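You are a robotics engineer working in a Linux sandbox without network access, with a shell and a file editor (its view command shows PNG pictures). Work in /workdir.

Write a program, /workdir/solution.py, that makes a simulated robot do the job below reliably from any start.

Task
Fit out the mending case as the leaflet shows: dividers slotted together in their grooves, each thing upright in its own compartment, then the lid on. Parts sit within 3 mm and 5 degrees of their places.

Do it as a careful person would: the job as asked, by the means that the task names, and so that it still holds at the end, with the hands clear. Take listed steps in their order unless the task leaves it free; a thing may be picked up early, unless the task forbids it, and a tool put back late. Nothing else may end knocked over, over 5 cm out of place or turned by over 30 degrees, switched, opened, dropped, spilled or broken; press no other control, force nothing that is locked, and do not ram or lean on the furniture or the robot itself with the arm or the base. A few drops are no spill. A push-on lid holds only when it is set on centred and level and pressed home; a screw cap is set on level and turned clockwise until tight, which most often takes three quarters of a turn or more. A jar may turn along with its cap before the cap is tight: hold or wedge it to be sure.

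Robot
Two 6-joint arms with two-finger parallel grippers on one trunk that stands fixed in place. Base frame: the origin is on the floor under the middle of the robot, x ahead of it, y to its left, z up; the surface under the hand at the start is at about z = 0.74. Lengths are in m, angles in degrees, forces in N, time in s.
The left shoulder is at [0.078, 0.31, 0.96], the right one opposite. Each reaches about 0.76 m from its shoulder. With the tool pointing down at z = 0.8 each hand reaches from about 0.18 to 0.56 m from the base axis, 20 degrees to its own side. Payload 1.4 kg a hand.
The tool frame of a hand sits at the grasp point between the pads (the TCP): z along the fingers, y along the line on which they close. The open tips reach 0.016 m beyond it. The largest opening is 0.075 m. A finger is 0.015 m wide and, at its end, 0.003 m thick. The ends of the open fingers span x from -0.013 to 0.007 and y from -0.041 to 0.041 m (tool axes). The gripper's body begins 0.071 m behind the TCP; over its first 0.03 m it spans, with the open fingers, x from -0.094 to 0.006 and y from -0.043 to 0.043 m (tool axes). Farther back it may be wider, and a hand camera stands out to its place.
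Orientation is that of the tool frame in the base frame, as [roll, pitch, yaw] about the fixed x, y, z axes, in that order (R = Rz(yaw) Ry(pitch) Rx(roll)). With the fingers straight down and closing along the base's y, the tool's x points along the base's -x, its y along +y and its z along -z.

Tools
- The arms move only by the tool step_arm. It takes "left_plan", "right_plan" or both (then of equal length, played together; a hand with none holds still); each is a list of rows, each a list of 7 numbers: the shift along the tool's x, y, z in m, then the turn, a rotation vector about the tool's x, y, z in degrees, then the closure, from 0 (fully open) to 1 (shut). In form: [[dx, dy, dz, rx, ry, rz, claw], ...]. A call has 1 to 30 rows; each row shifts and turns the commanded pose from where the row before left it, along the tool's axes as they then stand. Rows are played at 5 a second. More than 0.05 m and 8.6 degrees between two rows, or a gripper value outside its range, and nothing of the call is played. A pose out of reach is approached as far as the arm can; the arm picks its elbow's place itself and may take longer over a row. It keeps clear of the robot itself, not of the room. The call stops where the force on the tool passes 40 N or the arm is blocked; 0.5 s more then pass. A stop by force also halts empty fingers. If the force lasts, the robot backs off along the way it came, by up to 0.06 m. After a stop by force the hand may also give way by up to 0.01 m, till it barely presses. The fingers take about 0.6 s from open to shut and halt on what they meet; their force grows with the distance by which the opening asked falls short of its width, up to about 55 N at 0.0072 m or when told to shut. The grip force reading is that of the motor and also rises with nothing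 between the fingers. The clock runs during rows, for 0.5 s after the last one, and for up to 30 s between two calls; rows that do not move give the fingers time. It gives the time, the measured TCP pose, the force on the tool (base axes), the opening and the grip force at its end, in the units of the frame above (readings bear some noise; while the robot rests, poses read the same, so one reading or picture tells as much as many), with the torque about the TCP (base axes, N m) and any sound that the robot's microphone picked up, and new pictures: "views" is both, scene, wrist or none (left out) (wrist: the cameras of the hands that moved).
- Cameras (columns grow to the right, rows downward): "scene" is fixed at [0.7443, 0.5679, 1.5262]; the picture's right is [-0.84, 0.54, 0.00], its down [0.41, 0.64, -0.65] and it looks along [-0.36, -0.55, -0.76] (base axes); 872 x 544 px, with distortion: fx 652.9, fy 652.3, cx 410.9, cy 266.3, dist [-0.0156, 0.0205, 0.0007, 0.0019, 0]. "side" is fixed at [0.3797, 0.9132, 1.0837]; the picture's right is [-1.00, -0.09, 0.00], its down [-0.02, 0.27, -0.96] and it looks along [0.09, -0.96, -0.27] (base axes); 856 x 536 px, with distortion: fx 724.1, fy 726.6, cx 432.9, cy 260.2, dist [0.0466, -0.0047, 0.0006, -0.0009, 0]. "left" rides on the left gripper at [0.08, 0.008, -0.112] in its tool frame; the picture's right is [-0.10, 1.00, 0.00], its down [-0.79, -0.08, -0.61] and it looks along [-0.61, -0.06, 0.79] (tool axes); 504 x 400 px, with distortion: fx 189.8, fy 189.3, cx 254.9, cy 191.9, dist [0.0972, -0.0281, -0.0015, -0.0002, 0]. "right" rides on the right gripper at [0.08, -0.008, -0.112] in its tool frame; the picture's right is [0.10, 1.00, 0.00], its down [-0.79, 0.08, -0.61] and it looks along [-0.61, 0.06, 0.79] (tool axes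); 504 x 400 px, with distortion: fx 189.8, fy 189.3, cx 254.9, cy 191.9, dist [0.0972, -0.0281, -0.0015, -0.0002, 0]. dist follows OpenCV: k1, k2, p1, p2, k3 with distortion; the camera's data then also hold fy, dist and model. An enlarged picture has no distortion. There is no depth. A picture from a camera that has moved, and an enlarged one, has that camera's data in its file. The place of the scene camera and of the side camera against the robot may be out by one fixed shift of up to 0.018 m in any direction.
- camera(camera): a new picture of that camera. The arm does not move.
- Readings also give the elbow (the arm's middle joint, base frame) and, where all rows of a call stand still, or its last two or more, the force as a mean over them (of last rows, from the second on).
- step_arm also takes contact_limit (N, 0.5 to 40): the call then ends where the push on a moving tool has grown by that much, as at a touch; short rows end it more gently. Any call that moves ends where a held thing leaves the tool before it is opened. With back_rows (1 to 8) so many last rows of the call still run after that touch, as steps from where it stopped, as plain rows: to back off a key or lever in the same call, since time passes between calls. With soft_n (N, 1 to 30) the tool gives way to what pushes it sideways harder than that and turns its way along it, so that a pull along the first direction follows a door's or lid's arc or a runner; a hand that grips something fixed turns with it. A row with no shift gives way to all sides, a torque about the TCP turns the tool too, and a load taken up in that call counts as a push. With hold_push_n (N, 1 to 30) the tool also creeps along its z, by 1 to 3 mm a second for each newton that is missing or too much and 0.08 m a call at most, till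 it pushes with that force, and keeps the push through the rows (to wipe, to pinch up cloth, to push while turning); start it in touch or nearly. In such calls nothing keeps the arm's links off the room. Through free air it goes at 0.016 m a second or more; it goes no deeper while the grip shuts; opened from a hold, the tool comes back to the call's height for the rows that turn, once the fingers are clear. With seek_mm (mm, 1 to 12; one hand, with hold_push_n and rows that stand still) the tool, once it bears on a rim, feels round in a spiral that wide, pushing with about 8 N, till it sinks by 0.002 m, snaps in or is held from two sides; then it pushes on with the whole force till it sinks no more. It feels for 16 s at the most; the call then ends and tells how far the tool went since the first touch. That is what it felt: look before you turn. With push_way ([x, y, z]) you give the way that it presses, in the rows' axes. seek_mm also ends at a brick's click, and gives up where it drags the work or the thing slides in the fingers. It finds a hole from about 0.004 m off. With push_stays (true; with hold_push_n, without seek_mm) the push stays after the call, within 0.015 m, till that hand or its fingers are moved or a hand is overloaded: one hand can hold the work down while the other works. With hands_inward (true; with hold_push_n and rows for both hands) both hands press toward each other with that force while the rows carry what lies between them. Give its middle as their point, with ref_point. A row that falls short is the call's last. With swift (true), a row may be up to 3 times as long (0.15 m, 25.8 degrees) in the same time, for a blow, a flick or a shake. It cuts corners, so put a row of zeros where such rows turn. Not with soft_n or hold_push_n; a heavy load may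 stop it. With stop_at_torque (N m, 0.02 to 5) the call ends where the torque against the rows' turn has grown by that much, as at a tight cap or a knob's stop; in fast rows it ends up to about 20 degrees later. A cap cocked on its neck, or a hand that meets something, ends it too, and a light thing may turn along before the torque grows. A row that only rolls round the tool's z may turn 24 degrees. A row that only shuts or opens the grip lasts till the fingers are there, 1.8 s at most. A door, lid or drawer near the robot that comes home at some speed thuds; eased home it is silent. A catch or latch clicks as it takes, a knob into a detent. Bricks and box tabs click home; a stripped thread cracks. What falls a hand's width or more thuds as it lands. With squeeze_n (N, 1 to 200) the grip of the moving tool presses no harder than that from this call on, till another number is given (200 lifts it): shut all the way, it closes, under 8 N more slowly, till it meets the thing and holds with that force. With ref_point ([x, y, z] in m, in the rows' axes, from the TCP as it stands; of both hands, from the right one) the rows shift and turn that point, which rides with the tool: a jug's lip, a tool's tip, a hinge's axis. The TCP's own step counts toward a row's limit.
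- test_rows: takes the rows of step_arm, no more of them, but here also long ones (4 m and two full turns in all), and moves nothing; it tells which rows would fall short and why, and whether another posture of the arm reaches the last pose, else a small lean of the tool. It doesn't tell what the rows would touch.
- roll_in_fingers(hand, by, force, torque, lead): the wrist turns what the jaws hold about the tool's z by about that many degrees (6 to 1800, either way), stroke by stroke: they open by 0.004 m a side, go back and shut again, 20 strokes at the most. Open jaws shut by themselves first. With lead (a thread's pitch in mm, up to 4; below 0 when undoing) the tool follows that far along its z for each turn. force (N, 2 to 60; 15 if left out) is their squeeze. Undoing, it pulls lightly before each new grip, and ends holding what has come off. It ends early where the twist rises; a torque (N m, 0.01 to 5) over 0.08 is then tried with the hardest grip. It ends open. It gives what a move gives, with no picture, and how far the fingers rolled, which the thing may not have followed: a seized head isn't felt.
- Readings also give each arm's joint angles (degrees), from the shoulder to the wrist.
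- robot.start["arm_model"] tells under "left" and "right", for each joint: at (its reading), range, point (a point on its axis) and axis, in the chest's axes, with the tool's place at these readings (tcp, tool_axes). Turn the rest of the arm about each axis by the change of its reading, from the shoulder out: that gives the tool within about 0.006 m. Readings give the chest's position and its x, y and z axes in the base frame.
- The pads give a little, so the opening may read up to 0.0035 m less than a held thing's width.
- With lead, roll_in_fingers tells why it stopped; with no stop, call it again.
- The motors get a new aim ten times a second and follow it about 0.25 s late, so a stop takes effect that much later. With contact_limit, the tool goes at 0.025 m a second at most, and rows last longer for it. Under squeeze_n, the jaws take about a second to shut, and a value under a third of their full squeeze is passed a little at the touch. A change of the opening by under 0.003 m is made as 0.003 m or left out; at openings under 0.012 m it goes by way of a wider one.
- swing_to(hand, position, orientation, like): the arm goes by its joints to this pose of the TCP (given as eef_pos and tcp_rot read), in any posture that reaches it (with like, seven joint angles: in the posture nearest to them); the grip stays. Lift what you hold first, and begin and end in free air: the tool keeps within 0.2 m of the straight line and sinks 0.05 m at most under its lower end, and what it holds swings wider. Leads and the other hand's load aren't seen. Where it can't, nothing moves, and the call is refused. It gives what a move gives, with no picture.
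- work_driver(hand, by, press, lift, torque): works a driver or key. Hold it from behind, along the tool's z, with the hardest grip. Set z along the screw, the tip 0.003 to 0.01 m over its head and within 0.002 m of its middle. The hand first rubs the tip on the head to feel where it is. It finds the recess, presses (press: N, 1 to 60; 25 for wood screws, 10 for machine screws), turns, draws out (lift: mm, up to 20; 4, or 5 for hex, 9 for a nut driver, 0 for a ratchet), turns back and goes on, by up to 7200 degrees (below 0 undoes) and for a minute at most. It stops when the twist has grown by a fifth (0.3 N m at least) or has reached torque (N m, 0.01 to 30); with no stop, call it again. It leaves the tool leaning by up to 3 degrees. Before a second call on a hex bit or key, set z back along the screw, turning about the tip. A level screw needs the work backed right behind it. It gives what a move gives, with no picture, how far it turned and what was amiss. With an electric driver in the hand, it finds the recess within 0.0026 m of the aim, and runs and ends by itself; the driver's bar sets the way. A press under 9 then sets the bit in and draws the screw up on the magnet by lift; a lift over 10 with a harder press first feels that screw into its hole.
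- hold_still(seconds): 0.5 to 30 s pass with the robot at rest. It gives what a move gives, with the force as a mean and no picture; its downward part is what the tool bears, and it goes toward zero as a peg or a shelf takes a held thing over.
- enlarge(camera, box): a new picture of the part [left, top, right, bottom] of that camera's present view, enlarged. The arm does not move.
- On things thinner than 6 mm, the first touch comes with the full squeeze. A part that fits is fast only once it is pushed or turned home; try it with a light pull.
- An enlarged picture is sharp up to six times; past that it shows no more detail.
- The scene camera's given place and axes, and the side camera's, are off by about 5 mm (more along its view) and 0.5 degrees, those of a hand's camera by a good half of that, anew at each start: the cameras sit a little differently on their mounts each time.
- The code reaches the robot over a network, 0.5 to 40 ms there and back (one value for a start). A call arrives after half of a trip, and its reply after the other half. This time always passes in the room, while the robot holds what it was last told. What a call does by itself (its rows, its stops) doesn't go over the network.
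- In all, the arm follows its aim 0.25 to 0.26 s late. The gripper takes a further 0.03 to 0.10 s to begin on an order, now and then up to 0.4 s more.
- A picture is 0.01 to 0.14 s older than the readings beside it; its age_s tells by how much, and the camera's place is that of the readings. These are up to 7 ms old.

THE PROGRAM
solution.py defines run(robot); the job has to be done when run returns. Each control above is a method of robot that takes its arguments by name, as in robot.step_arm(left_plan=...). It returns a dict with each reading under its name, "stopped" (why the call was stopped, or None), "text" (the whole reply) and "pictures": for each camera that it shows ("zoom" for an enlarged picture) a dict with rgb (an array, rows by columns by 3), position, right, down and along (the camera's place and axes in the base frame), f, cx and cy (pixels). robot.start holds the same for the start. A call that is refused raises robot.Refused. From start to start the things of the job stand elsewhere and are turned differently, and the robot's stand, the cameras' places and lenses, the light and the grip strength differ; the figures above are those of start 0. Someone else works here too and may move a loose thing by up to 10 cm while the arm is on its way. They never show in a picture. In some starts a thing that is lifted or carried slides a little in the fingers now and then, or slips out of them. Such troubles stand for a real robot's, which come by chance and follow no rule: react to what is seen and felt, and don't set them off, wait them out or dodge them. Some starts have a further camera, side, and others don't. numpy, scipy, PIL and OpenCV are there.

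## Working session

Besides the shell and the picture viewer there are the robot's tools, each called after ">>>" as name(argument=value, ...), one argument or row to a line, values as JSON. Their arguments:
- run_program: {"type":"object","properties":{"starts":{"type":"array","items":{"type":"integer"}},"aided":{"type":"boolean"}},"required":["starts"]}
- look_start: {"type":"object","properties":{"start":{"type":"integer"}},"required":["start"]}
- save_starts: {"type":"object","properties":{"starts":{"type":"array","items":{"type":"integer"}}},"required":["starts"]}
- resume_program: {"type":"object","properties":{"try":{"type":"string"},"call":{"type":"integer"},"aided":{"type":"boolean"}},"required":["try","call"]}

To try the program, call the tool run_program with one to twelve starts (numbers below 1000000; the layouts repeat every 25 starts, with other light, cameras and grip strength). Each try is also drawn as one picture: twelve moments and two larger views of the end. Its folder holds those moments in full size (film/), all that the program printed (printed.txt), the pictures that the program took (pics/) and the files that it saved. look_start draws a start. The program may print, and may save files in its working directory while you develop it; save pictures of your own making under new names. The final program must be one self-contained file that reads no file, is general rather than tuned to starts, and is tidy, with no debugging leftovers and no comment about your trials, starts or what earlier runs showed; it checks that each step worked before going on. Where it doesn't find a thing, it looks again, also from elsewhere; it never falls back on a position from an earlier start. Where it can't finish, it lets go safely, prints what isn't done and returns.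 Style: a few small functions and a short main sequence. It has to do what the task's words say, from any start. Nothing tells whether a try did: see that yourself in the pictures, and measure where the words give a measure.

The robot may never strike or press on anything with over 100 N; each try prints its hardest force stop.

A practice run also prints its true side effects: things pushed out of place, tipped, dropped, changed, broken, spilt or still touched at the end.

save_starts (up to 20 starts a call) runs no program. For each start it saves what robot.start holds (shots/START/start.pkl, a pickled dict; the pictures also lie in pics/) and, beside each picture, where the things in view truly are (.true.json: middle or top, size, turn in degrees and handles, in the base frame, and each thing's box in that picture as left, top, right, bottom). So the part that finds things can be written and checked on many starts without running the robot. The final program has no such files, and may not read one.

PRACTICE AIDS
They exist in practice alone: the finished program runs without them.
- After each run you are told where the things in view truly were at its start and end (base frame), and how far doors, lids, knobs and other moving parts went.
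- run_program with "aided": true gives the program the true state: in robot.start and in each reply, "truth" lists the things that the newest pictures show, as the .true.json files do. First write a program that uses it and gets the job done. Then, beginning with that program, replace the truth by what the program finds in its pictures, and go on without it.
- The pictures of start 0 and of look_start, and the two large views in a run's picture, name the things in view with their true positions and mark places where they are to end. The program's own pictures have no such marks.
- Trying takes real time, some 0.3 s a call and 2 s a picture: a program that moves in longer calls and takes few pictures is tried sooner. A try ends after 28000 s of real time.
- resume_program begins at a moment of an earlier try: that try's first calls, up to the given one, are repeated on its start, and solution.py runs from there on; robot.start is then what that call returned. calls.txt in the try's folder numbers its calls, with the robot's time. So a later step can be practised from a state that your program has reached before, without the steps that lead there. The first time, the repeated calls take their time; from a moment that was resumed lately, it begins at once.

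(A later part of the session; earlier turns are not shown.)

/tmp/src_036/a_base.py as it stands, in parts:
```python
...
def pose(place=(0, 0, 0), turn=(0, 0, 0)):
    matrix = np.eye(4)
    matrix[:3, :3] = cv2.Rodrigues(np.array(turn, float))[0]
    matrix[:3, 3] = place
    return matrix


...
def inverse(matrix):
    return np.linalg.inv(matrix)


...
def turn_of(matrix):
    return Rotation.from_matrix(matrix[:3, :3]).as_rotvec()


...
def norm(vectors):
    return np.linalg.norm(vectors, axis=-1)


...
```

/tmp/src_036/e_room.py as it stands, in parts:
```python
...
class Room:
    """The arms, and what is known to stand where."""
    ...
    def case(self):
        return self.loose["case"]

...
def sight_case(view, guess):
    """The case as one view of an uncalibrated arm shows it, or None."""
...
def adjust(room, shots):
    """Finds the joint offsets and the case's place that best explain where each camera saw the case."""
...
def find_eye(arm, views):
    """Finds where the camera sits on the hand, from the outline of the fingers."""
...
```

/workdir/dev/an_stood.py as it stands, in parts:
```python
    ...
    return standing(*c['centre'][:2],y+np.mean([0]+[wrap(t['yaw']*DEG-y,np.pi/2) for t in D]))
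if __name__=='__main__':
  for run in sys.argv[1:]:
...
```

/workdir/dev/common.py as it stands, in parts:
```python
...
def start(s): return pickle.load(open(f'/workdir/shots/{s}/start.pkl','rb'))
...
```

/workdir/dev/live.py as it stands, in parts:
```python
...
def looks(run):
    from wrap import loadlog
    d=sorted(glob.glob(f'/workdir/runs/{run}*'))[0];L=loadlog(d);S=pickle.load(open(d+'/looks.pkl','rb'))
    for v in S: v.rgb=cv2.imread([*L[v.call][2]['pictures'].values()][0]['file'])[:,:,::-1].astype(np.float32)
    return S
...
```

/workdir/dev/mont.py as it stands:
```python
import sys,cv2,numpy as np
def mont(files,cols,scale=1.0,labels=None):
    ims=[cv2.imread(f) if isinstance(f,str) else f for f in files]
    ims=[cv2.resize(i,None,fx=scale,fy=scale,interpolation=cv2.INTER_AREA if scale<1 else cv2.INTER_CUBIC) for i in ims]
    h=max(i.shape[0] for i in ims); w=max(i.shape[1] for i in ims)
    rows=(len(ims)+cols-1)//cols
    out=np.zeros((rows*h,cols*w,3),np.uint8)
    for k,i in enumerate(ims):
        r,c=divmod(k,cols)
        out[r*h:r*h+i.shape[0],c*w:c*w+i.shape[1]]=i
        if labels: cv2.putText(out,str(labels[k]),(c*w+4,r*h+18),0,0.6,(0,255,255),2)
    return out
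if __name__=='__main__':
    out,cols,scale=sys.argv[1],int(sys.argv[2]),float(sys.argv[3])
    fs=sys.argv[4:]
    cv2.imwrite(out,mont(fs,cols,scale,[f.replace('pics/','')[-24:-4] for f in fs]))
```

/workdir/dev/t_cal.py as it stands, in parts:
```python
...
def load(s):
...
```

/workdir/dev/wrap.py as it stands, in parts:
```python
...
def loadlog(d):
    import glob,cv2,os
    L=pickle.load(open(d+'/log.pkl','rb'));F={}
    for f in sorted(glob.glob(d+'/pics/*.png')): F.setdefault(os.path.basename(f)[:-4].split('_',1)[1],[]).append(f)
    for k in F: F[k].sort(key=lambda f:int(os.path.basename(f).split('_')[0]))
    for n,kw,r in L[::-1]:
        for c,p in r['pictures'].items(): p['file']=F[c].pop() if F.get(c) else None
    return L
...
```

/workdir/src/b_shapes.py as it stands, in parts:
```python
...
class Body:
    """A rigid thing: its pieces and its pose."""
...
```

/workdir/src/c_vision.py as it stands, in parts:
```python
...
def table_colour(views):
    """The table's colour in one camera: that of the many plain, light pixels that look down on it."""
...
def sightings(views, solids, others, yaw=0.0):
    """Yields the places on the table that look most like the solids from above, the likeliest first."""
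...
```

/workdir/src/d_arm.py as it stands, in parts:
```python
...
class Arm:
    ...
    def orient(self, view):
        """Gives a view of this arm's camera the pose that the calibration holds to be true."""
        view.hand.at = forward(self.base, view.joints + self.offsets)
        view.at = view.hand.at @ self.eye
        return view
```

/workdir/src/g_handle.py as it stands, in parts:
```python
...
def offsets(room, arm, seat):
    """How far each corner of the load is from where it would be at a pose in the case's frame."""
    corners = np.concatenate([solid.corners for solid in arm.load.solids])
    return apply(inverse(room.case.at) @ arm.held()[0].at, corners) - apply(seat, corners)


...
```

```bash
cd /workdir && cat src/d_arm.py src/c_vision.py
```

```text
# ---------------------------------------------------------------- arms

UPPER_ARM, FOREARM, WRIST, BEND = 0.264, 0.2522, 0.0742, 13.77 * DEG
TOOL = np.array([0.0442, 0, 0.166])
FULL_WIDTH = 0.075
STICTION = np.array([0.14, 0.45, -0.4, 0.15, 0.2, 0.15]) * DEG
TREMBLE = (2.5, -2.2, 1.9, -1.6, 1.3, -1, 0.7, -0.4, 0)
RUN_UP = 20 * MM
USUAL_LAG = np.array([0, 0, -2.5 * MM, 0, 0, 0])
MOST_LAG = np.array([6 * MM, 6 * MM, 15 * MM, 2 * DEG, 2 * DEG, DEG])


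def pointing(place, heading, tilt):
    """A hand pose: the fingers close level and lean from straight down towards the heading."""
    return pose(place, (0, 0, heading)) @ pose(turn=(0, np.pi - tilt, 0))


def forward(base, joints):
    """The tool's pose for the angles of base, shoulder, elbow, wrist pitch, wrist swing and roll."""
    turn, shoulder, elbow, pitch, swing, roll = joints
    return (pose(base, (0, 0, turn)) @ pose((0.02, 0, 0), (0, shoulder, 0))
            @ pose((0, 0, UPPER_ARM), (0, elbow - BEND, 0)) @ pose((0, 0, FOREARM), (0, pitch + BEND, 0))
            @ pose((0, 0, WRIST), (swing, 0, 0)) @ pose(turn=(0, 0, roll)) @ pose(TOOL))


def backward(base, at):
    """The joint angles for a pose of the tool, and the reach left over (m; below 0 if it is out of reach)."""
    wrist = apply(at, -TOOL) - base
    turn = np.arctan2(wrist[1], wrist[0])
    axes = pose(turn=(0, 0, -turn))[:3, :3] @ at[:3, :3]
    lean = np.arctan2(axes[0, 2], axes[2, 2]) % (2 * np.pi)
    swing, roll = -np.arcsin(axes[1, 2]), np.arctan2(axes[1, 0], axes[1, 1])
    out, up = np.hypot(*wrist[:2]) - 0.02 - WRIST * np.sin(lean), wrist[2] - WRIST * np.cos(lean)
    span = np.hypot(out, up)
    fold = np.arccos(np.clip((span ** 2 - UPPER_ARM ** 2 - FOREARM ** 2) / (2 * UPPER_ARM * FOREARM), -1, 1))
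    shoulder = np.arctan2(out, up) - np.arctan2(FOREARM * np.sin(fold), UPPER_ARM + FOREARM * np.cos(fold))
    joints = np.array([turn, shoulder, fold + BEND, lean - shoulder - fold - BEND, swing, roll])
    free = np.min(np.array([100, 112, 162, 86, 84, 112]) - np.abs(joints) / DEG) * 2 * MM
    return joints, min(UPPER_ARM + FOREARM - span, free, np.hypot(*wrist[:2]) - 0.08)


def arc(base, start, end, pace):
    """Poses from start to end round the arm's base, at most pace (m) and 7 degrees apart, easing out."""
    ends = []
    for at in (start, end):
        turn = bearing(base, at[:3, 3])
        ends.append((turn, inverse(pose(base, (0, 0, turn))) @ at))
    (first, near), (last, far) = ends
    twist, sweep = turn_of(inverse(near) @ far), last - first
    length = np.hypot(norm(far[:3, 3] - near[:3, 3]), sweep * max(near[0, 3], far[0, 3]))
    count = int(max(1, np.ceil(length / pace), np.ceil((abs(sweep) + norm(twist)) / (7 * DEG))))
    shares = np.append(np.arange(1, count), count - np.array([0.4, 0.12, 0])) / count
    return [pose(base, (0, 0, first + share * sweep)) @ pose(share * (far[:3, 3] - near[:3, 3]))
            @ near @ pose(turn=share * twist) for share in shares]


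def bearing(origin, place):
    return np.arctan2(place[1] - origin[1], place[0] - origin[0])


def raised(at, height):
    return pose((0, 0, height)) @ at


class Arm:
    """One arm with its hand and camera. Goals are true poses: the readings' errors are allowed for."""

    def __init__(self, robot, name):
        self.robot, self.name = robot, name
        self.side = 1 if name == "left" else -1
        self.base = np.array(robot.start["chest position"]) + (0.06, 0.3 * self.side, 0)
        self.rest = pointing((0.22, 0.45 * self.side, 0.93), 0.7 * self.side, 0)
        self.offsets = np.zeros(6)  # true joint angles less read ones
        self.lag = USUAL_LAG  # how far the hand stays behind its aim: shift and turn
        self.take_in(robot.start)
        self.aim, self.closure = self.read, 0.0
        self.camera = View(robot.start["pictures"][name])
        self.eye, self.camera.at = inverse(self.read) @ self.camera.at, np.eye(4)
        self.skew = np.eye(4)  # what its views are corrected by while it watches the other arm
        self.white = None  # the table's colour in this camera
        self.load = self.source = None  # what the hand holds, posed in the tool's frame, and where the hand took it

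    def take_in(self, reply):
        turn = Rotation.from_euler("xyz", reply[f"{self.name}_tcp_rot"], degrees=True).as_rotvec()
        self.read = pose(reply[f"{self.name}_eef_pos"], turn)
        self.width = reply[f"{self.name}_gripper_width"]

    def joints(self, at):
        return backward(self.base, at)[0]

    @property
    def at(self):
        return forward(self.base, self.joints(self.read) + self.offsets)

    def reading(self, at):
        """What the robot reads when the hand truly is at a pose."""
        return forward(self.base, self.joints(at) - self.offsets)

    def spare(self, goal):
        """The reach left over at a goal."""
        spare = backward(self.base, goal)[1]
        return spare if spare < 0 else backward(self.base, self.reading(goal))[1]

    def drawn_in(self, goal):
        """The goal, brought nearer to the arm's base as far as is needed to reach it."""
        for _ in range(40):
            if self.spare(goal) > 3 * MM:
                break
            goal = pose((self.base - goal[:3, 3]) * (0.01, 0.01, 0)) @ goal
        return goal

    def aloft(self, at, height):
        """A pose moved up to a height over the table, and far enough from the arm's foot for the hand to turn."""
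        out = (at[:3, 3] - self.base) * (1, 1, 0)
        return self.drawn_in(raised(pose(out * max(0, 0.225 / norm(out) - 1)) @ at, max(0, TABLE + height - at[2, 3])))

    def play(self, aims, **options):
        """Commands the aims one after the other; gives the reason if the robot stopped short."""
        for first in range(0, len(aims), 30):
            rows, end = [], self.aim
            for aim in aims[first:first + 30]:
                step = inverse(end) @ aim
                shift, turn = step[:3, 3].round(4), (turn_of(step) / DEG).round(2)
                end = end @ pose(shift, turn * DEG)
                rows.append([*shift.tolist(), *turn.tolist(), float(self.closure)])
            reply = self.robot.step_arm(**{f"{self.name}_plan": rows}, **options)
            self.take_in(reply)
            self.aim = end
            if reply["stopped"] or "out of reach" in reply["text"]:
                self.aim = self.read
                if "left the tool" in (reply["stopped"] or ""):
                    self.load = None
                return reply["stopped"] or "out of reach"
        return None

    def aim_for(self, goal):
        return shifted(self.reading(goal), self.lag)

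    def follow(self, aims):
        stopped = self.play(aims)
        if stopped:
            raise Trouble(f"the {self.name} arm was stopped: {stopped}")

    def move(self, *goals, pace=0.04):
        aims = [self.aim]
        for goal in goals:
            aims += arc(self.base, aims[-1], self.aim_for(goal), pace)
        self.follow(aims[1:])

    def sink(self, goal, within=np.inf):
        """Comes down on a goal. Friction holds the hand back alike each time, so the miss is allowed for next time."""
        for _ in range(4):
            top, end = self.aim_for(self.drawn_in(raised(goal, RUN_UP))), self.aim_for(goal)
            self.follow(arc(self.base, self.aim, top, 0.015) + arc(self.base, top, end, 0.005))
            miss = gap_to(goal, self.at)
            self.lag = np.clip(self.lag + miss * np.repeat([0.6, 0.4], 3), -MOST_LAG, MOST_LAG)
            if norm(miss[:3] * (1, 1, 0.3)) < within:
                break

    def rise(self, height, pace=0.015):
        self.move(self.drawn_in(raised(self.at, height)), pace=pace)

    def tremble(self):
        """A dying tremble of all joints, which works a part past what it catches on."""
        joints = self.joints(self.aim)
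        self.follow([forward(self.base, joints + STICTION * size) for size in np.repeat(TREMBLE, 2)])

    def travel(self, goal, height=0.125):
        """Goes to a goal by way of a height over the table that clears what stands on it."""
        self.lag = USUAL_LAG
        self.move(self.aloft(self.at, height), self.aloft(goal, height), self.drawn_in(goal))

    def grip(self, width, squeeze=200):
        self.closure = np.clip(1 - width / FULL_WIDTH, 0, 1)
        self.play([self.aim] * 2, squeeze_n=squeeze)

    def park(self):
        if distance(self.at, self.rest) > 0.05:
            self.travel(self.rest, 0.15)
            place, angles = self.rest[:3, 3], Rotation.from_matrix(self.rest[:3, :3]).as_euler("xyz", degrees=True)
            self.take_in(self.robot.swing_to(hand=self.name, position=place.tolist(), orientation=angles.tolist()))
            self.aim = self.rest

    def look(self, points=None):
        """A new view; if points are given, an enlarged one of them."""
        if points is None:
            picture = self.robot.camera(camera=self.name)["pictures"][self.name]
        else:
            pixels = np.clip(self.camera.pixels(apply(inverse(self.at @ self.eye), points)), 8, self.camera.size - 8)
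            box = np.append(pixels.min(0) - 8, pixels.max(0) + 8).astype(int).tolist()
            picture = self.robot.enlarge(camera=self.name, box=box)["pictures"]["zoom"]
        return self.orient(View(picture, self.joints(self.read), gripper(round(self.width / MM)), self.white))

    def held(self):
        """What the hand holds, where it is now, as a list."""
        return [self.load.placed(self.at @ self.load.at)] if self.load else []

    def orient(self, view):
        """Gives a view of this arm's camera the pose that the calibration holds to be true."""
        view.hand.at = forward(self.base, view.joints + self.offsets)
        view.at = view.hand.at @ self.eye
        return view


# ---------------------------------------------------------------- pictures

# Each paint from dark to light, as red, green and blue in percent of the table's: on sides, then on tops.
PAINTS = {
    "table": ([(40, 40, 40)], [(75, 75, 75), (115, 115, 115)]),
    "hand": ([(3, 3, 3)], [(20, 20, 20), (40, 40, 40)]),
    "case": ([(56, 44, 39), (9, 5, 2), (45, 28, 20)], [(58, 36, 26), (84, 58, 43), (102, 82, 69)]),
    "felt": ([(8, 14, 10)], [(26, 35, 28), (54, 66, 58)]),
    "rack": ([(10, 10, 10)], [(24, 24, 23), (54, 53, 53)]),
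    "ply": ([(16, 11, 6), (64, 52, 35)], [(92, 80, 61), (140, 129, 108)]),
    "lit ply": ([(72, 60, 42)], [(92, 80, 61), (140, 129, 108)]),
    "grey": ([(8, 8, 8)], [(66, 65, 66), (88, 87, 88)]),
    "brown": ([(6, 4, 2)], [(48, 29, 19), (69, 48, 35)]),
    "blue": ([(3, 5, 12), (19, 28, 64)], [(23, 33, 73), (38, 52, 96)]),
    "black": ([(4, 4, 4)], [(20, 20, 19), (38, 37, 35)]),
    "core": ([(22, 16, 9), (64, 54, 40)], [(90, 81, 70), (120, 108, 93)]),
    "red": ([(14, 3, 3), (60, 17, 17)], [(81, 23, 23), (100, 36, 37), (115, 66, 68)]),
    "white": ([(26, 24, 21), (92, 88, 84)], [(114, 110, 105), (138, 134, 130)]),
    "green": ([(4, 9, 5), (20, 40, 24)], [(25, 59, 33), (40, 72, 47), (62, 84, 66)]),
    "purple": ([(9, 6, 12), (38, 26, 49)], [(58, 38, 74), (75, 54, 90), (102, 88, 109)]),
    "orange": ([(22, 9, 4), (82, 38, 18)], [(104, 53, 24), (126, 70, 34), (131, 85, 60)]),
    "yellow": ([(22, 16, 4), (82, 63, 20)], [(110, 87, 28), (127, 103, 41), (136, 113, 59)]),
    "pink": ([(22, 12, 14), (75, 45, 54)], [(106, 68, 80), (134, 90, 104)]),
    "wood": ([(19, 14, 9), (66, 52, 36)], [(88, 71, 52), (123, 106, 87)]),
    "gold": ([(22, 14, 3)], [(58, 42, 12), (100, 81, 35), (132, 112, 64), (144, 137, 103)]),
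}


class View:
    """A hand camera's picture, with the arm's read joint angles, the hand's shape and the table's colour."""

    def __init__(self, picture, joints=None, hand=None, white=None):
        self.rgb = picture["rgb"].astype(np.float32)
        self.size = np.array(self.rgb.shape[1::-1])
        self.focal = np.array([picture["f"], picture.get("fy", picture["f"])])
        self.centre = np.array([picture["cx"], picture["cy"]])
        self.lens = np.array(picture.get("dist", np.zeros(5)), float)
        self.at, self.joints, self.white = given_pose(picture), joints, white
        self.hand = Body("hand", hand) if hand else None

    def tones(self):
        """The picture in percent of the colour that the table has round each pixel."""
        small = quartered(self.rgb) / self.white
        light = small.mean(2, keepdims=True)
        plain = (np.ptp(small, axis=2, keepdims=True) < 0.1 * light) & (light > 0.5)
        level = np.ones_like(light)
        for spread, band in ((8, 0.6), (4, 0.2), (4, 0.1)):
            weight = plain * np.exp(-((light / level - 1) / band) ** 2)
            sums = cv2.GaussianBlur(np.dstack([small * weight, weight]), (0, 0), spread)
            local = (sums[..., :3] + 0.02) / (sums[..., 3:] + 0.02)
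            level = local.mean(2, keepdims=True)
        return (100 * self.rgb / cv2.resize(local * self.white, tuple(self.size))).astype(np.float32)

    def move(self, change):
        self.at, self.hand.at = change @ self.at, change @ self.hand.at

    def pixels(self, points):
        """Where points of the room lie in the picture (far outside it, if they are out of sight)."""
        local = apply(inverse(self.at), points)
        x, y = np.moveaxis(local[..., :2] / np.maximum(local[..., 2:], 1e-4), -1, 0)
        k1, k2, p1, p2, k3 = self.lens
        r2 = np.minimum(x * x + y * y, 3.0)
        gain = 1 + r2 * (k1 + r2 * (k2 + r2 * k3))
        bent = np.stack([x * gain + 2 * p1 * x * y + p2 * (r2 + 2 * x * x),
                         y * gain + 2 * p2 * x * y + p1 * (r2 + 2 * y * y)], -1)
        return bent * self.focal + self.centre

    def rays(self, pixels):
        flat = (np.reshape(pixels, (-1, 1, 2)) - self.centre) / self.focal
        flat = cv2.undistortPoints(flat, np.eye(3), self.lens).reshape(-1, 2)
        rays = np.column_stack([flat, np.ones(len(flat))]) @ self.at[:3, :3].T
        return rays / norm(rays)[:, None]

    def shows(self, pixels, margin=2):
        return np.all((pixels > margin) & (pixels < self.size - 1 - margin), axis=-1)

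    def colours(self, pixels):
        return sample(self.tones, pixels)

    def uncovered(self, bodies):
        """A picture that is 1 where neither the hand nor one of the bodies should show."""
        mask = np.ones(self.rgb.shape[:2], np.uint8)
        for body in [self.hand, *bodies]:
            for solid in body.solids:
                ends = apply(body.at, solid.edges)
                points = np.concatenate([ends[:, 0], ends[:, 1], ends.mean(1)])
                points = points[apply(inverse(self.at), points)[:, 2] > 0.01]
                if len(points) > 2:
                    cv2.fillConvexPoly(mask, cv2.convexHull(self.pixels(points).round().astype(np.int32)), 0)
        return cv2.erode(mask, np.ones((5, 5))).astype(np.float32)


def table_colour(views):
    """The table's colour in one camera: that of the many plain, light pixels that look down on it."""
    spots = np.mgrid[0.35:0.65:0.01, -0.3:0.4:0.01, TABLE:1].reshape(3, -1).T
    colours = []
    for view in views:
        pixels = view.pixels(spots)
        colours.append(sample(view.rgb, pixels[:, None])[view.shows(pixels), 0])
    colours = np.concatenate(colours)
    light = colours.mean(1)
    plain = (np.ptp(colours, axis=1) < 0.25 * light) & (light >= np.percentile(light, 50))
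    clean = plain & (colours.max(1) < 250)
    tint = np.median(colours[clean if clean.sum() > 50 else plain], axis=0)
    return tint * np.median(light[plain]) / tint.mean()


def given_pose(picture):
    matrix = pose(picture["position"])
    axes = np.column_stack([picture["right"], picture["down"], picture["along"]])
    matrix[:3, :3] = Rotation.from_matrix(axes).as_matrix()
    return matrix


def quartered(image):
    return cv2.resize(image, None, fx=0.25, fy=0.25, interpolation=cv2.INTER_AREA)


def sample(image, pixels):
    grid = np.asarray(pixels, np.float32).reshape(len(pixels), -1, 2)
    values = cv2.remap(image, grid, None, cv2.INTER_LINEAR, borderMode=cv2.BORDER_REPLICATE)
    return values.reshape(pixels.shape[:-1] + image.shape[2:])


def likeness(colours, paint, lit=False):
    """1 for a colour that the paint can have (lit: on a top face), falling towards 0 for others."""
    sides, tops = PAINTS[paint]
    shades = np.array(tops if lit else sides + tops, np.float32)
    gap = np.inf
    for dark, step in zip(shades, np.diff(shades, axis=0)):
        share = np.clip((colours - dark) @ step / (step @ step), 0, 1)
        gap = np.minimum(gap, ((colours - dark - share[..., None] * step) ** 2).sum(-1))
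    return 1 / (1 + gap / (5 + 0.02 * colours.sum(-1) + 0.1 * np.ptp(shades, axis=1).max()) ** 2) ** 3


def cast(view, pixels, bodies):
    """The solid that each pixel should show (None for the table)."""
    rays = view.rays(pixels)
    nearest, hit = np.full(len(rays), np.inf), np.full(len(rays), None)
    for body in bodies:
        eye, local = apply(inverse(body.at), view.at[:3, 3]), rays @ body.at[:3, :3]
        for solid in body.solids:
            far = solid.entry(eye, local)
            hit[far < nearest] = solid
            nearest = np.minimum(nearest, far)
    return hit


def outline(view, body, others, step=7):
    """Visible points of a body's outline: place, pixel, outward normal, paint inside and outside."""
    eye = apply(inverse(body.at), view.at[:3, 3])
    parts = []
    for solid in body.solids:
        spacing = step * norm(solid.middle - eye) / view.focal[0]
        points, ways = solid.rim(eye, min(spacing, max(solid.radius / 5, 3 * MM)))
        parts.append((points, ways, np.tile(solid.middle, (len(points), 1)), np.full(len(points), solid)))
    points, ways, middles, owners = map(np.concatenate, zip(*parts))
    pixels = view.pixels(apply(body.at, points))
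    normals = (view.pixels(apply(body.at, points + 1e-4 * ways)) - pixels)[:, ::-1] * (1, -1)
    inward = view.pixels(apply(body.at, points + 0.02 * (middles - points))) - pixels
    normals *= (-np.sign((normals * inward).sum(1)) / (norm(normals) + 1e-12))[:, None]
    keep = np.flatnonzero(view.shows(pixels, 4))
    if len(keep) == 0:
        return None
    probes = pixels[keep] + normals[keep] * np.reshape([-0.2, -2, 0.2, 2], (4, 1, 1))
    hits = cast(view, probes, [body, *others, *([] if body.name == "hand" else [view.hand])]).reshape(4, -1)
    paints = np.array([[solid.paint if solid else "table" for solid in row] for row in hits])
    clean = ((hits[0] == owners[keep]) & (paints[0] == paints[1]) & (paints[2] == paints[3])
             & (paints[0] != paints[2]))
    keep = keep[clean]
    return (points[keep], pixels[keep], normals[keep], paints[0, clean], paints[2, clean]) if len(keep) else None


def find_edges(view, pixels, normals, inner, outer, reach):
    """How far along each normal the inner paint gives way to the outer one, and how clearly."""
    steps = np.arange(-reach - 4, reach + 4.1, 0.5)
    line = pixels[:, None] + normals[:, None] * steps[:, None]
    across = (normals[:, ::-1] * (1, -1))[:, None]
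    colours = np.mean([view.colours(line + k * across) for k in (-1.5, 0, 1.5)], axis=0)
    is_in, is_out = np.zeros((2, *colours.shape[:2]))
    for like, paints in ((is_in, inner), (is_out, outer)):
        for paint in set(paints):
            like[paints == paint] = likeness(colours[paints == paint], paint)
    total = is_in + is_out + 0.03
    mid = np.arange(8, len(steps) - 8)
    before, after = mid[:, None] - np.arange(2, 7), mid[:, None] + np.arange(2, 7)
    score = (is_in / total)[:, before].mean(2) * (is_out / total)[:, after].mean(2)
    jump = norm(colours[:, mid + 2] - colours[:, mid - 2])
    merit = score * np.sqrt(jump) * (1 - 0.3 * (steps[mid] / reach) ** 2) * view.shows(line[:, mid], 3)
    best = mid[merit.argmax(1)]
    rows = np.arange(len(pixels))
    around = colours[rows[:, None], best[:, None] + np.arange(-5, 6)]
    change = around[:, -1] - around[:, 0]
    share = np.einsum("nkc,nc->nk", around - around[:, :1], change) / ((change ** 2).sum(1)[:, None] + 1e-6)
    rise = np.maximum(np.diff(share, axis=1), 0) ** 2 + 1e-9
    offsets = steps[best] + (rise * np.arange(-2.25, 2.3, 0.5)).sum(1) / rise.sum(1)
    return offsets, score[rows, best - 8] * np.minimum(norm(change) / 7, 1)


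def nudged(at, pivot, change):
    """A pose shifted by change[:3] and turned by change[3:] about a pivot, all in its own axes."""
    return at @ pose(pivot + change[:3], change[3:]) @ pose(-pivot)


def fit(views, body, others, slack, reaches, pivot=(0, 0, 0)):
    """Settles a body on its edges in the views.

    slack says how far its pose may be out along and about its own axes (mm and degrees),
    reaches how far edges are sought (mm). Gives the body and the share of its outline found.
    """
    pivot = np.array(pivot, float)
    slack = np.array(slack, float) * np.repeat([MM, DEG], 3)
    start, change, found = body.at, np.zeros(6), 0.0
    for reach in reaches:
        marks = [m for m in (edge_marks(view, body, others, reach * MM) for view in views) if m]
        if not marks:
            return body, 0.0
        weight = np.concatenate([m[4] for m in marks])
        scale = np.concatenate([np.full(len(m[4]), max(m[5] / 4, 0.6)) for m in marks])

        def misses(change):
            at = nudged(start, pivot, change * slack)
            return np.concatenate([((view.pixels(apply(at, points)) - seen) * normals).sum(1)
                                   for view, points, seen, normals, _, _ in marks]) / scale

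        for width in (4, 2, 1, 1, 1, 1):
            miss = misses(change)
            slope = np.column_stack([misses(change + 1e-3 * axis) - miss for axis in np.eye(6)]) / 1e-3
            trust = 0.5 * weight / (1 + (miss / width) ** 2) ** 2
            change = change - np.linalg.solve(slope.T @ (slope * trust[:, None]) + np.eye(6),
                                              slope.T @ (miss * trust) + change)
        body = body.placed(nudged(start, pivot, change * slack))
        found = np.mean((weight > 0.2) & (np.abs(misses(change)) < 2))
    return body, found


def edge_marks(view, body, others, reach):
    """A body's outline points paired with the edges found near them."""
    seen = outline(view, body, others)
    if seen is None:
        return None
    points, pixels, normals, inner, outer = seen
    reach = max(2.0, round(reach * view.focal[0] / np.median(norm(apply(body.at, points) - view.at[:3, 3]))))
    offsets, clearness = find_edges(view, pixels, normals, inner, outer, reach)
    return view, points, pixels + normals * offsets[:, None], normals, clearness * (clearness > 0.1), reach


STANDING_SLACK = (8, 8, 0.1, 0.1, 0.1, 4)
CELL = 3 * MM
GRID = np.moveaxis(np.mgrid[0.18:0.84:CELL, -0.55:0.65:CELL], 0, -1)


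def chart(views, masks, paint, height):
    """From above, on GRID: how much each spot at a height over the table looks like a lit paint."""
    points = np.dstack([GRID, np.full(GRID.shape[:2], TABLE + height)])
    total, weights = np.zeros((2, *GRID.shape[:2]))
    for view, mask in zip(views, masks):
        pixels = view.pixels(points)
        weight = sample(mask, pixels) * view.shows(pixels) * (0.3 / norm(points - view.at[:3, 3])) ** 3
        seen = weight > 0.05
        if seen.any():
            total[seen] += weight[seen] * likeness(view.colours(pixels)[seen], paint, lit=True)
        weights += weight * seen
    return total / (weights + 0.1)


def stencils(solids, yaw):
    """For each paint and height among the solids' tops: +1 spread over these tops, -1 round them."""
    half = int(max(norm(solid.corners[:, :2]).max() for solid in solids) / CELL) + 6
    tops = {}
    for solid in solids:
        face = solid.corners[solid.corners[:, 2] > solid.top - 4 * MM]
        corners = apply(standing(0, 0, yaw), face)[:, 1::-1] / CELL + half
        fine = tops.setdefault((solid.paint, round(solid.top, 4)), np.zeros((8 * half + 4,) * 2, np.uint8))
        cv2.fillConvexPoly(fine, cv2.convexHull((4 * corners + 1.5).round().astype(np.int32)), 255)
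    tops = {key: quartered(fine) / 255 for key, fine in tops.items()}
    area = sum(np.sqrt(top.sum()) for top in tops.values())
    result = {}
    for (paint, height), top in tops.items():
        same = np.max([other for key, other in tops.items() if key[0] == paint], axis=0)
        ring = cv2.dilate(same, np.ones((11, 11))) - cv2.dilate(same, np.ones((3, 3)))
        result[paint, height] = (top / top.sum() - 0.8 * ring / ring.sum()) * np.sqrt(top.sum()) / area
    return result


def sightings(views, solids, others, yaw=0.0):
    """Yields the places on the table that look most like the solids from above, the likeliest first."""
    masks = [view.uncovered(others) for view in views]
    charts = {key: chart(views, masks, *key) for key in stencils(solids, 0)}
    size = max(solid.radius for solid in solids)
    yaws = yaw + np.arange(-90, 90, 5) * DEG if size > 50 * MM else [0.0]
    scores = np.array([sum(cv2.filter2D(charts[key], -1, stencil, borderType=cv2.BORDER_CONSTANT)
                           for key, stencil in stencils(solids, turn).items()) for turn in yaws])
    while True:
        turn, *cell = np.unravel_index(scores.argmax(), scores.shape)
        yield standing(*GRID[tuple(cell)], yaws[turn])
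        scores[:, norm(GRID - GRID[tuple(cell)]) < 0.8 * size] = -1


def resemblance(view, body, others):
    """For each of a body's paints that should show, how well the colours there agree with it, from 0 to 1."""
    corners = view.pixels(apply(body.at, np.concatenate([solid.corners for solid in body.solids]))).clip(0, view.size)
    pixels = np.stack(np.meshgrid(*np.linspace(corners.min(0), corners.max(0), 22).T), -1).reshape(-1, 2)
    pixels = pixels[view.shows(pixels)]
    if len(pixels) == 0:
        return [0.0]
    probes = pixels + np.reshape([(1, 0), (-1, 0), (0, 1), (0, -1)], (4, 1, 2))
    hits = cast(view, probes, [body, *others, view.hand]).reshape(4, -1)
    colours, shares = view.colours(pixels), []
    for paint in {solid.paint for solid in body.solids}:
        inside = np.any([(hits == solid).all(0) for solid in body.solids if solid.paint == paint], axis=0)
        if inside.any():
            shares.append(likeness(colours[inside], paint).mean())
    return shares or [0.0]


def recognise(views, body, others, slack, reaches=(14, 7, 3, 2)):
    """Fits a body that is expected in some views. Gives it and how sure that is, from 0 to 1."""
    fitted, found = fit(views, body, others, slack, reaches)
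    return fitted, found * max(max(resemblance(view, fitted, others)) for view in views)


def openness(view, body, others):
    """The share of a body's top that a view should show."""
    points = np.concatenate([0.7 * solid.corners[::3] + 0.3 * solid.middle for solid in body.solids])
    pixels = view.pixels(apply(body.at, points))
    inside = view.shows(pixels, 6)
    if not inside.any():
        return 0.0
    hits = cast(view, pixels[inside], [body, *others, view.hand])
    return sum(hit in body.solids for hit in hits) / len(points)


def confirm(views, body, others):
    """Fits a body in each of the three views that show it best. Gives it and how sure that is, from 0 to 1."""
    merits = np.array([openness(view, body, others) / norm(view.at[:3, 3] - body.at[:3, 3]) for view in views]) ** 2
    best = [i for i in np.argsort(-merits)[:3] if merits[i] > 0.3 * merits.max()]
    changes, sureness = [np.zeros(6)], [1e-6]
    for i in best:
        fitted, found = fit([views[i]], body, others, STANDING_SLACK, (12, 6, 3))
        gap = inverse(body.at) @ fitted.at
        changes.append(np.append(gap[:3, 3], turn_of(gap)))
        alike = statistics.median_low(resemblance(views[i], fitted, others))
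        sureness.append(found * alike * merits[i] / merits[best].sum())
    return body.placed(nudged(body.at, np.zeros(3), np.average(changes, 0, sureness))), sum(sureness)


def search(views, name, solids, others, yaw=0.0):
    """The body where the views show it best, and how sure that is."""
    best = None, 0.0
    for at in itertools.islice(sightings(views, solids, others, yaw), 6):
        best = max(best, confirm(views, Body(name, solids, at), others), key=lambda found: found[1])
        if best[1] > 0.5:
            break
    return best
```

```bash
cd /workdir && cat > dev/t_cal2.py <<'EOF'
from live import *
from wrap import loadlog
import lib,sys
from multiprocessing import Pool
class R: pass
def replay(run,moves=()):
    d=sorted(glob.glob(f'/workdir/runs/{run}*'))[0];L=loadlog(d);S=pickle.load(open(d+'/looks.pkl','rb'))[:18]
    for v in S: v.rgb=cv2.imread([*L[v.call][2]['pictures'].values()][0]['file'])[:,:,::-1].astype(np.float32)
    r=R();r.start=L[0][2]
    for p in r.start['pictures'].values():
        if 'rgb' not in p: p['rgb']=cv2.imread(p['file'])[:,:,::-1]
    room=Room(r);shots=[]
    for arm in room.arms:
        own=[v for v in S if v.arm==arm.name]
        for v in own: v.__dict__.pop('tones',None);arm.orient(v)
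        arm.white=table_colour(own[:4])
        for v in own: v.white=arm.white
        find_eye(arm,own[:4])
        if 'case' not in room.loose: room.loose['case']=Body('case',CASE,next(sightings(own[1:4],CASE,[])))
        for v in own[4:]:
            arm.orient(v);case=sight_case(v,room.case.at)
            if case: shots.append((arm,v,inverse(v.at)@case.at));adjust(room,shots)
    def rep(shots):
        adjust(room,shots)
        gaps=[inverse(room.case.at)@arm.orient(view).at@seen for arm,view,seen in shots]
        off=np.concatenate([room.left.offsets,room.right.offsets])/(np.tile([0.7,0.7,0.7,2.5,2.5,3],2)*DEG)
        return max(norm(g[:3,3]) for g in gaps)/MM,max(norm(turn_of(g)) for g in gaps)/DEG,(off**2).sum(),sum(((g[:3,3]/(1.2*MM))**2).sum()+((turn_of(g)/(0.5,0.5,0.3)/DEG)**2).sum() for g in gaps)
    out=[rep(shots)];good=[a.offsets.copy() for a in room.arms];C=room.case.at.copy()
    true=[(a,v,a.orient(v).at.copy(),seen) for a,v,seen in shots]
    sims=[]
    for k in range(1,len(shots)):
        for size in (0.01,0.02,0.03):
            for ang in (0,45,90,135,180,270):
                M=pose((size*np.cos(ang*DEG),size*np.sin(ang*DEG),0))
                sims.append((k,size,ang,*rep([(a,v,inverse(at)@(M if i>=k else np.eye(4))@at@seen) for i,(a,v,at,seen) in enumerate(true)])))
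                room.case.at=C.copy()
    return run,len(shots),out[0],sims
if __name__=='__main__':
    runs=[os.path.basename(os.path.dirname(p)) for p in sorted(glob.glob('/workdir/runs/0[34]*/looks.pkl'))]
    runs=[r for r in runs if r>='036' and r[:3] not in('037','038')]
    with Pool(4) as P: res=P.map(replay,runs)
    pickle.dump(res,open('/workdir/dev/cal2.pkl','wb'))
    for r in res: print(r[0],r[1],np.round(r[2],1))
EOF
nproc; time dev/py dev/t_cal2.py 2>&1 | tail -30
```

```text
2
036_start103 10 [ 4.2  0.9 16.8 38. ]
036_start105 10 [ 3.9  0.5  4.5 39.3]
036_start106 10 [ 2.   0.5  2.4 20.4]
036_start107 10 [ 4.6  1.1  4.1 47.8]
036_start108 10 [ 3.1  0.5  4.  26.6]
036_start113 10 [ 4.7  1.3  3.8 62.3]
036_start121 10 [ 2.4  1.5 12.3 36.6]
040_start313 10 [ 3.   0.6  3.9 27.4]
040_start314 10 [ 2.4  0.8 10.7 34.9]
040_start315 10 [ 4.6  0.8  8.4 44.5]
040_start316 10 [ 3.6  1.  26.5 38.3]
040_start317 10 [ 5.3  3.2 34.  95.5]
040_start318 10 [  5.8   3.6   9.9 109.1]
040_start319 10 [ 3.7  0.7  9.1 43.9]
040_start320 10 [ 2.3  1.  34.  35.3]
040_start321 10 [  27.6    3.4   30.3 1178.5]
040_start322 10 [ 2.8  0.6 16.2 25.2]
040_start323 10 [ 6.4  2.3  9.8 80.8]
real	7m25.653s
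user	13m35.627s
sys	0m1.992s
```

```bash
cd /workdir && dev/py - <<'EOF'
import pickle,numpy as np
res=pickle.load(open('dev/cal2.pkl','rb'))
S=np.array([s for r in res if '321' not in r[0] for s in r[3]])
for size in (0.01,0.02,0.03):
    print('size',size)
    for k in range(1,10):
        s=S[(S[:,0]==k)&(S[:,1]==size)]
        print(k,'maxgap min/median %.1f %.1f'%(s[:,3].min(),np.median(s[:,3])),' cost min/median %.0f %.0f'%((s[:,5]+s[:,6]).min(),np.median(s[:,5]+s[:,6])))
EOF
cat dev/moves.py; cat src/h_case.py
```

```text
size 0.01
1 maxgap min/median 5.9 7.9  cost min/median 72 109
2 maxgap min/median 4.0 6.5  cost min/median 83 131
3 maxgap min/median 5.1 6.4  cost min/median 90 136
4 maxgap min/median 5.3 7.9  cost min/median 71 112
5 maxgap min/median 2.0 3.7  cost min/median 22 55
6 maxgap min/median 6.0 7.9  cost min/median 65 110
7 maxgap min/median 4.9 6.4  cost min/median 82 136
8 maxgap min/median 5.0 6.7  cost min/median 73 135
9 maxgap min/median 5.1 8.6  cost min/median 50 116
size 0.02
1 maxgap min/median 13.2 15.6  cost min/median 206 273
2 maxgap min/median 9.1 12.0  cost min/median 259 364
3 maxgap min/median 10.1 11.8  cost min/median 313 382
4 maxgap min/median 12.6 15.4  cost min/median 212 288
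5 maxgap min/median 2.1 3.8  cost min/median 29 68
6 maxgap min/median 13.8 15.6  cost min/median 213 287
7 maxgap min/median 9.5 11.7  cost min/median 277 372
8 maxgap min/median 10.1 12.3  cost min/median 267 376
9 maxgap min/median 12.6 16.3  cost min/median 180 289
size 0.03
1 maxgap min/median 20.5 23.3  cost min/median 440 547
2 maxgap min/median 14.3 17.6  cost min/median 579 751
3 maxgap min/median 15.3 17.3  cost min/median 679 783
4 maxgap min/median 19.8 23.1  cost min/median 446 573
5 maxgap min/median 2.3 4.0  cost min/median 38 88
6 maxgap min/median 21.4 23.3  cost min/median 463 581
7 maxgap min/median 14.1 17.3  cost min/median 620 765
8 maxgap min/median 15.0 17.8  cost min/median 614 767
9 maxgap min/median 20.2 24.0  cost min/median 421 572
# lists changes of true places that happened with no hand near, and all stops and sounds
from live import *
from wrap import loadlog
for run in sys.argv[1:]:
    L=loadlog('runs/'+run);last={};out=[]
    for i,(n,k,r) in enumerate(L):
        if r.get('stopped') or 'heard' in r.get('text','') or 'out of reach' in r.get('text',''): out.append(f"{i}:"+' '.join(l[:110] for l in r['text'].split('\n') if 'heard' in l or 'reach' in l or 'stopped' in l))
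        for t in r.get('truth',[]) or []:
            if 'divider' in t['name']: continue
            p=np.array(t['centre']);o=last.get(t['name'])
            if o is not None and norm(p-o[0])>.005:
                near=min((norm(np.array(x[2][a+'_eef_pos'])-o[0]) for x in L[o[1]:i+1] if 'left_eef_pos' in x[2] for a in('left','right')),default=1)
                if near>(.15 if 'mend' in t['name'] else .05) and o[0][2]<.77 or t['tilt']>8: out.append(f"{o[1]}-{i}:{t['name'][:9]} {((p-o[0])*1000).round().astype(int).tolist()} tilt {t['tilt']} hand {near:.2f} t={L[i][2].get('t')}")
            last[t['name']]=p,i
    print(run,*out,sep='\n   ')


# ---------------------------------------------------------------- the dividers

# Each divider: its shape, its place in the rack and its place in the case.
DIVIDERS = {
    "first long divider": (LONG, standing(0, 0.035, z=FLOOR), standing(0, 0.022, z=FLOOR)),
    "second long divider": (LONG, standing(0, -0.035, z=FLOOR), standing(0, -0.022, z=FLOOR)),
    "first short divider": (SHORT, standing(0, 0.07, z=FLOOR), standing(0, 0, np.pi / 2, FLOOR)),
    "second short divider": (SHORT, standing(0, 0, z=FLOOR), standing(-0.048, 0, np.pi / 2, FLOOR)),
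    "third short divider": (SHORT, standing(0, -0.07, z=FLOOR), standing(0.048, 0, np.pi / 2, FLOOR)),
}
WALL_GAP = 12 * MM
HELD_DIVIDER_SLACK = (2, 0.3, 2, 0.3, 2, 0.2)


def facing(arm, base, at):
    """A pose in a base frame, turned half round if its x axis would point back at the arm."""
    there = base @ at
    return at if (there[:2, 3] - arm.base[:2]) @ there[:2, 0] > 0 else at @ pose(turn=(0, 0, np.pi))


def edge_hold(along, tilt):
    """The hand's pose on the upper edge of a divider, in the divider's frame."""
    return grasp(np.array([along * MM, 0, 10 * MM]), 0, tilt * DEG)


def plan_divider(room, name, case):
    """The easiest hold on a divider, its pose in the rack, and the points that the hand takes up."""
    arm, rack = room.right, room.loose["rack"].at
    solids, source, seat = DIVIDERS[name]
    source, seat = facing(arm, rack, source), facing(arm, case, seat)
    ways = []
    for along, tilt in itertools.product((-24, -70) if solids is LONG else (0, -6, -44), range(15, 51, 5)):
        hold = edge_hold(along, tilt)
        ends = rack @ source @ hold, case @ seat @ hold
        points = np.concatenate([apply(at, skin(28)) for at in ends])
        cost = sum(unease(arm, at, 0.028, [room.case.placed(case), room.loose["lid"]]) for at in ends)
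        cost += (gaps(points, room.things()) < 12 * MM).sum() / 2 + abs(along) / 60 + (tilt - 25) ** 2 / 600
        ways.append((cost, hold, source, points))
    if cheapest(ways)[0] == np.inf:
        raise Trouble(f"the {name} is out of reach")
    return cheapest(ways)[1:]


def pick_divider(room, name):
    """Takes a divider out of the rack."""
    arm, rack = room.right, room.loose["rack"]
    hold, source, points = plan_divider(room, name, room.case.at)
    make_room(room, points)
    reach_for(room, arm, "rack", source @ hold, 0.028, (8, 8, 5, 1.5, 1.5, 3))
    take_up(room, arm, Body(name, DIVIDERS[name][0], rack.at @ source), 4 * MM, 200)
    rack.solids = racked([other for other in DIVIDERS if other != name and other not in room.slotted])
    arm.rise(0.015, 0.005)


def racked(names):
    """The rack with some of the dividers in it, as one list of solids."""
    return RACK + [solid.moved(DIVIDERS[name][1]) for name in names for solid in DIVIDERS[name][0]]


# ---------------------------------------------------------------- drawing the case within reach of both arms

def ways_to(start, end):
    """Two ways for the case to slide: straight, and towards the robot first. Each is a list of poses."""
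    first, last = (np.append(at[:2, 3], yaw_of(start) + yaw_of(inverse(start) @ at)) for at in (start, end))
    for stops in ([first, last], [first, np.array([last[0], first[1], last[2]]), last]):
        yield [standing(*place) for one, two in zip(stops, stops[1:])
               for place in np.linspace(one, two, int(norm((two - one) * (1, 1, 0.13)) / 0.02) + 2)[1:]]


def reach_cost(room, case):
    """How hard it is for the right arm to reach the dividers' seats, and for the left to set the lid on."""
    jobs = [(room.right, seat, -24 if solids is LONG else -6) for solids, _, seat in DIVIDERS.values()]
    cost = 0
    for arm, seat, along in [*jobs, (room.left, pose((0, 0, 0.08)), -10)]:
        at = case @ facing(arm, case, seat)
        spares = [(arm.spare(at @ edge_hold(along, tilt)), extra) for tilt, extra in ((35, 0), (43, 0.8))]
        cost += min(4 * np.exp(-spare / (10 * MM)) + extra if spare > 10 * MM else np.inf for spare, extra in spares)
        if cost == np.inf:
            break
    return cost


def plan_slide(room):
    """The way for the case to a place that both arms reach, with the least to set aside for it."""
    start, things = levelled(room.case.at), room.things()
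    fixed, outside = [room.loose["rack"], room.loose["lid"]], dots(CASE[4:8], 0.015)
    outside = outside[(outside[:, 2] > 0.01) & (np.abs(outside[:, :2]) / (0.107, 0.077) > 1).any(1)]
    allowed = np.minimum(gaps(apply(start, outside), fixed) - MM, 12 * MM)
    edge = np.percentile(GRID[room.bare.argmax(0), 0, 0][np.abs(GRID[0, :, 1]) < 0.25], 80) - 0.02
    best = reach_cost(room, start) - 1, []
    shifts = itertools.product(np.arange(0, -0.27, -0.015), np.arange(0.04, -0.3, -0.02), np.arange(-30, 31, 10) * DEG)
    for cost, (x, y, turn) in sorted((6 * np.hypot(*shift[:2]) + abs(shift[2]), shift) for shift in shifts):
        end = pose((x, y, 0)) @ start @ pose(turn=(0, 0, turn))
        overhang = max(0, edge - apply(end, outside)[:, 0].min())
        cost += 100 * overhang
        if cost < best[0] and overhang < 0.03 and (cost := cost + reach_cost(room, end)) < best[0]:
            for way in ways_to(start, end):
                points = np.concatenate([apply(at, outside) for at in way])
                if (gaps(points, fixed) > allowed).all():
                    best = cheapest([best, (cost + 0.6 * (gaps(points, things) < 12 * MM).sum() + len(way) / 100, way)])
    if best[0] == np.inf:
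        raise Trouble("the case cannot be brought within reach")
    return best[1], np.concatenate([apply(at, outside) for at in [start, *best[1]]])


def plan_pinch(room, way):
    """The easiest hold on one of the case's walls for a slide, and the points that the hand takes up."""
    arm, stops, ways = room.left, [levelled(room.case.at), *way], []
    walls = ([standing(x, y, z=0.008) for x in (-0.07, -0.024, 0.024, 0.07) for y in (-0.068, 0.068)]
             + [standing(x, y, np.pi / 2, 0.008) for x in (-0.098, 0.098) for y in (-0.04, 0, 0.04)])
    for wall, tilt in itertools.product(walls, range(10, 46, 7)):
        hold = facing(arm, stops[0], wall) @ edge_hold(0, tilt)
        cost = max(unease(arm, at @ hold, 8 * MM + 2 * WALL_GAP, [room.loose["rack"], room.loose["lid"]])
                   for at in (stops[0], stops[len(stops) // 2], stops[-1]))
        lever = abs(np.cross(apply(stops[0], wall[:3, 3]) - stops[0][:3, 3], stops[-1][:3, 3] - stops[0][:3, 3])[2])
        ways.append((cost + 60 * lever + (tilt - 20) ** 2 / 600, hold))
    cost, hold = cheapest(ways)
    if cost == np.inf:
        raise Trouble("the case is out of reach")
    return hold, np.concatenate([apply(at @ hold, skin(32)) for at in stops])


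def draw_case(room):
    """Slides the case by its wall to where both arms can work in it."""
    arm = room.left
    way, swept = plan_slide(room)
    if not way:
        return
    hold, hand = plan_pinch(room, way)
    make_room(room, np.concatenate([swept, hand, *(plan_divider(room, name, way[-1])[2] for name in DIVIDERS)]))
    reach_for(room, arm, "case", hold, 8 * MM + 2 * WALL_GAP, CASE_SLACK)
    arm.grip(0)
    if not 3 * MM < arm.width < 16 * MM:
        raise Trouble("the fingers missed the case's wall")
    hold = inverse(levelled(room.case.at)) @ arm.at
    arm.move(*(at @ hold for at in way), pace=0.02)
    arm.grip(8 * MM + 2 * WALL_GAP)
    room.case.at = levelled(arm.at @ inverse(hold))
    arm.rise(0.07)
    refit_case(room, arm.look(), (15, 15, 6, 2, 2, 8))
```

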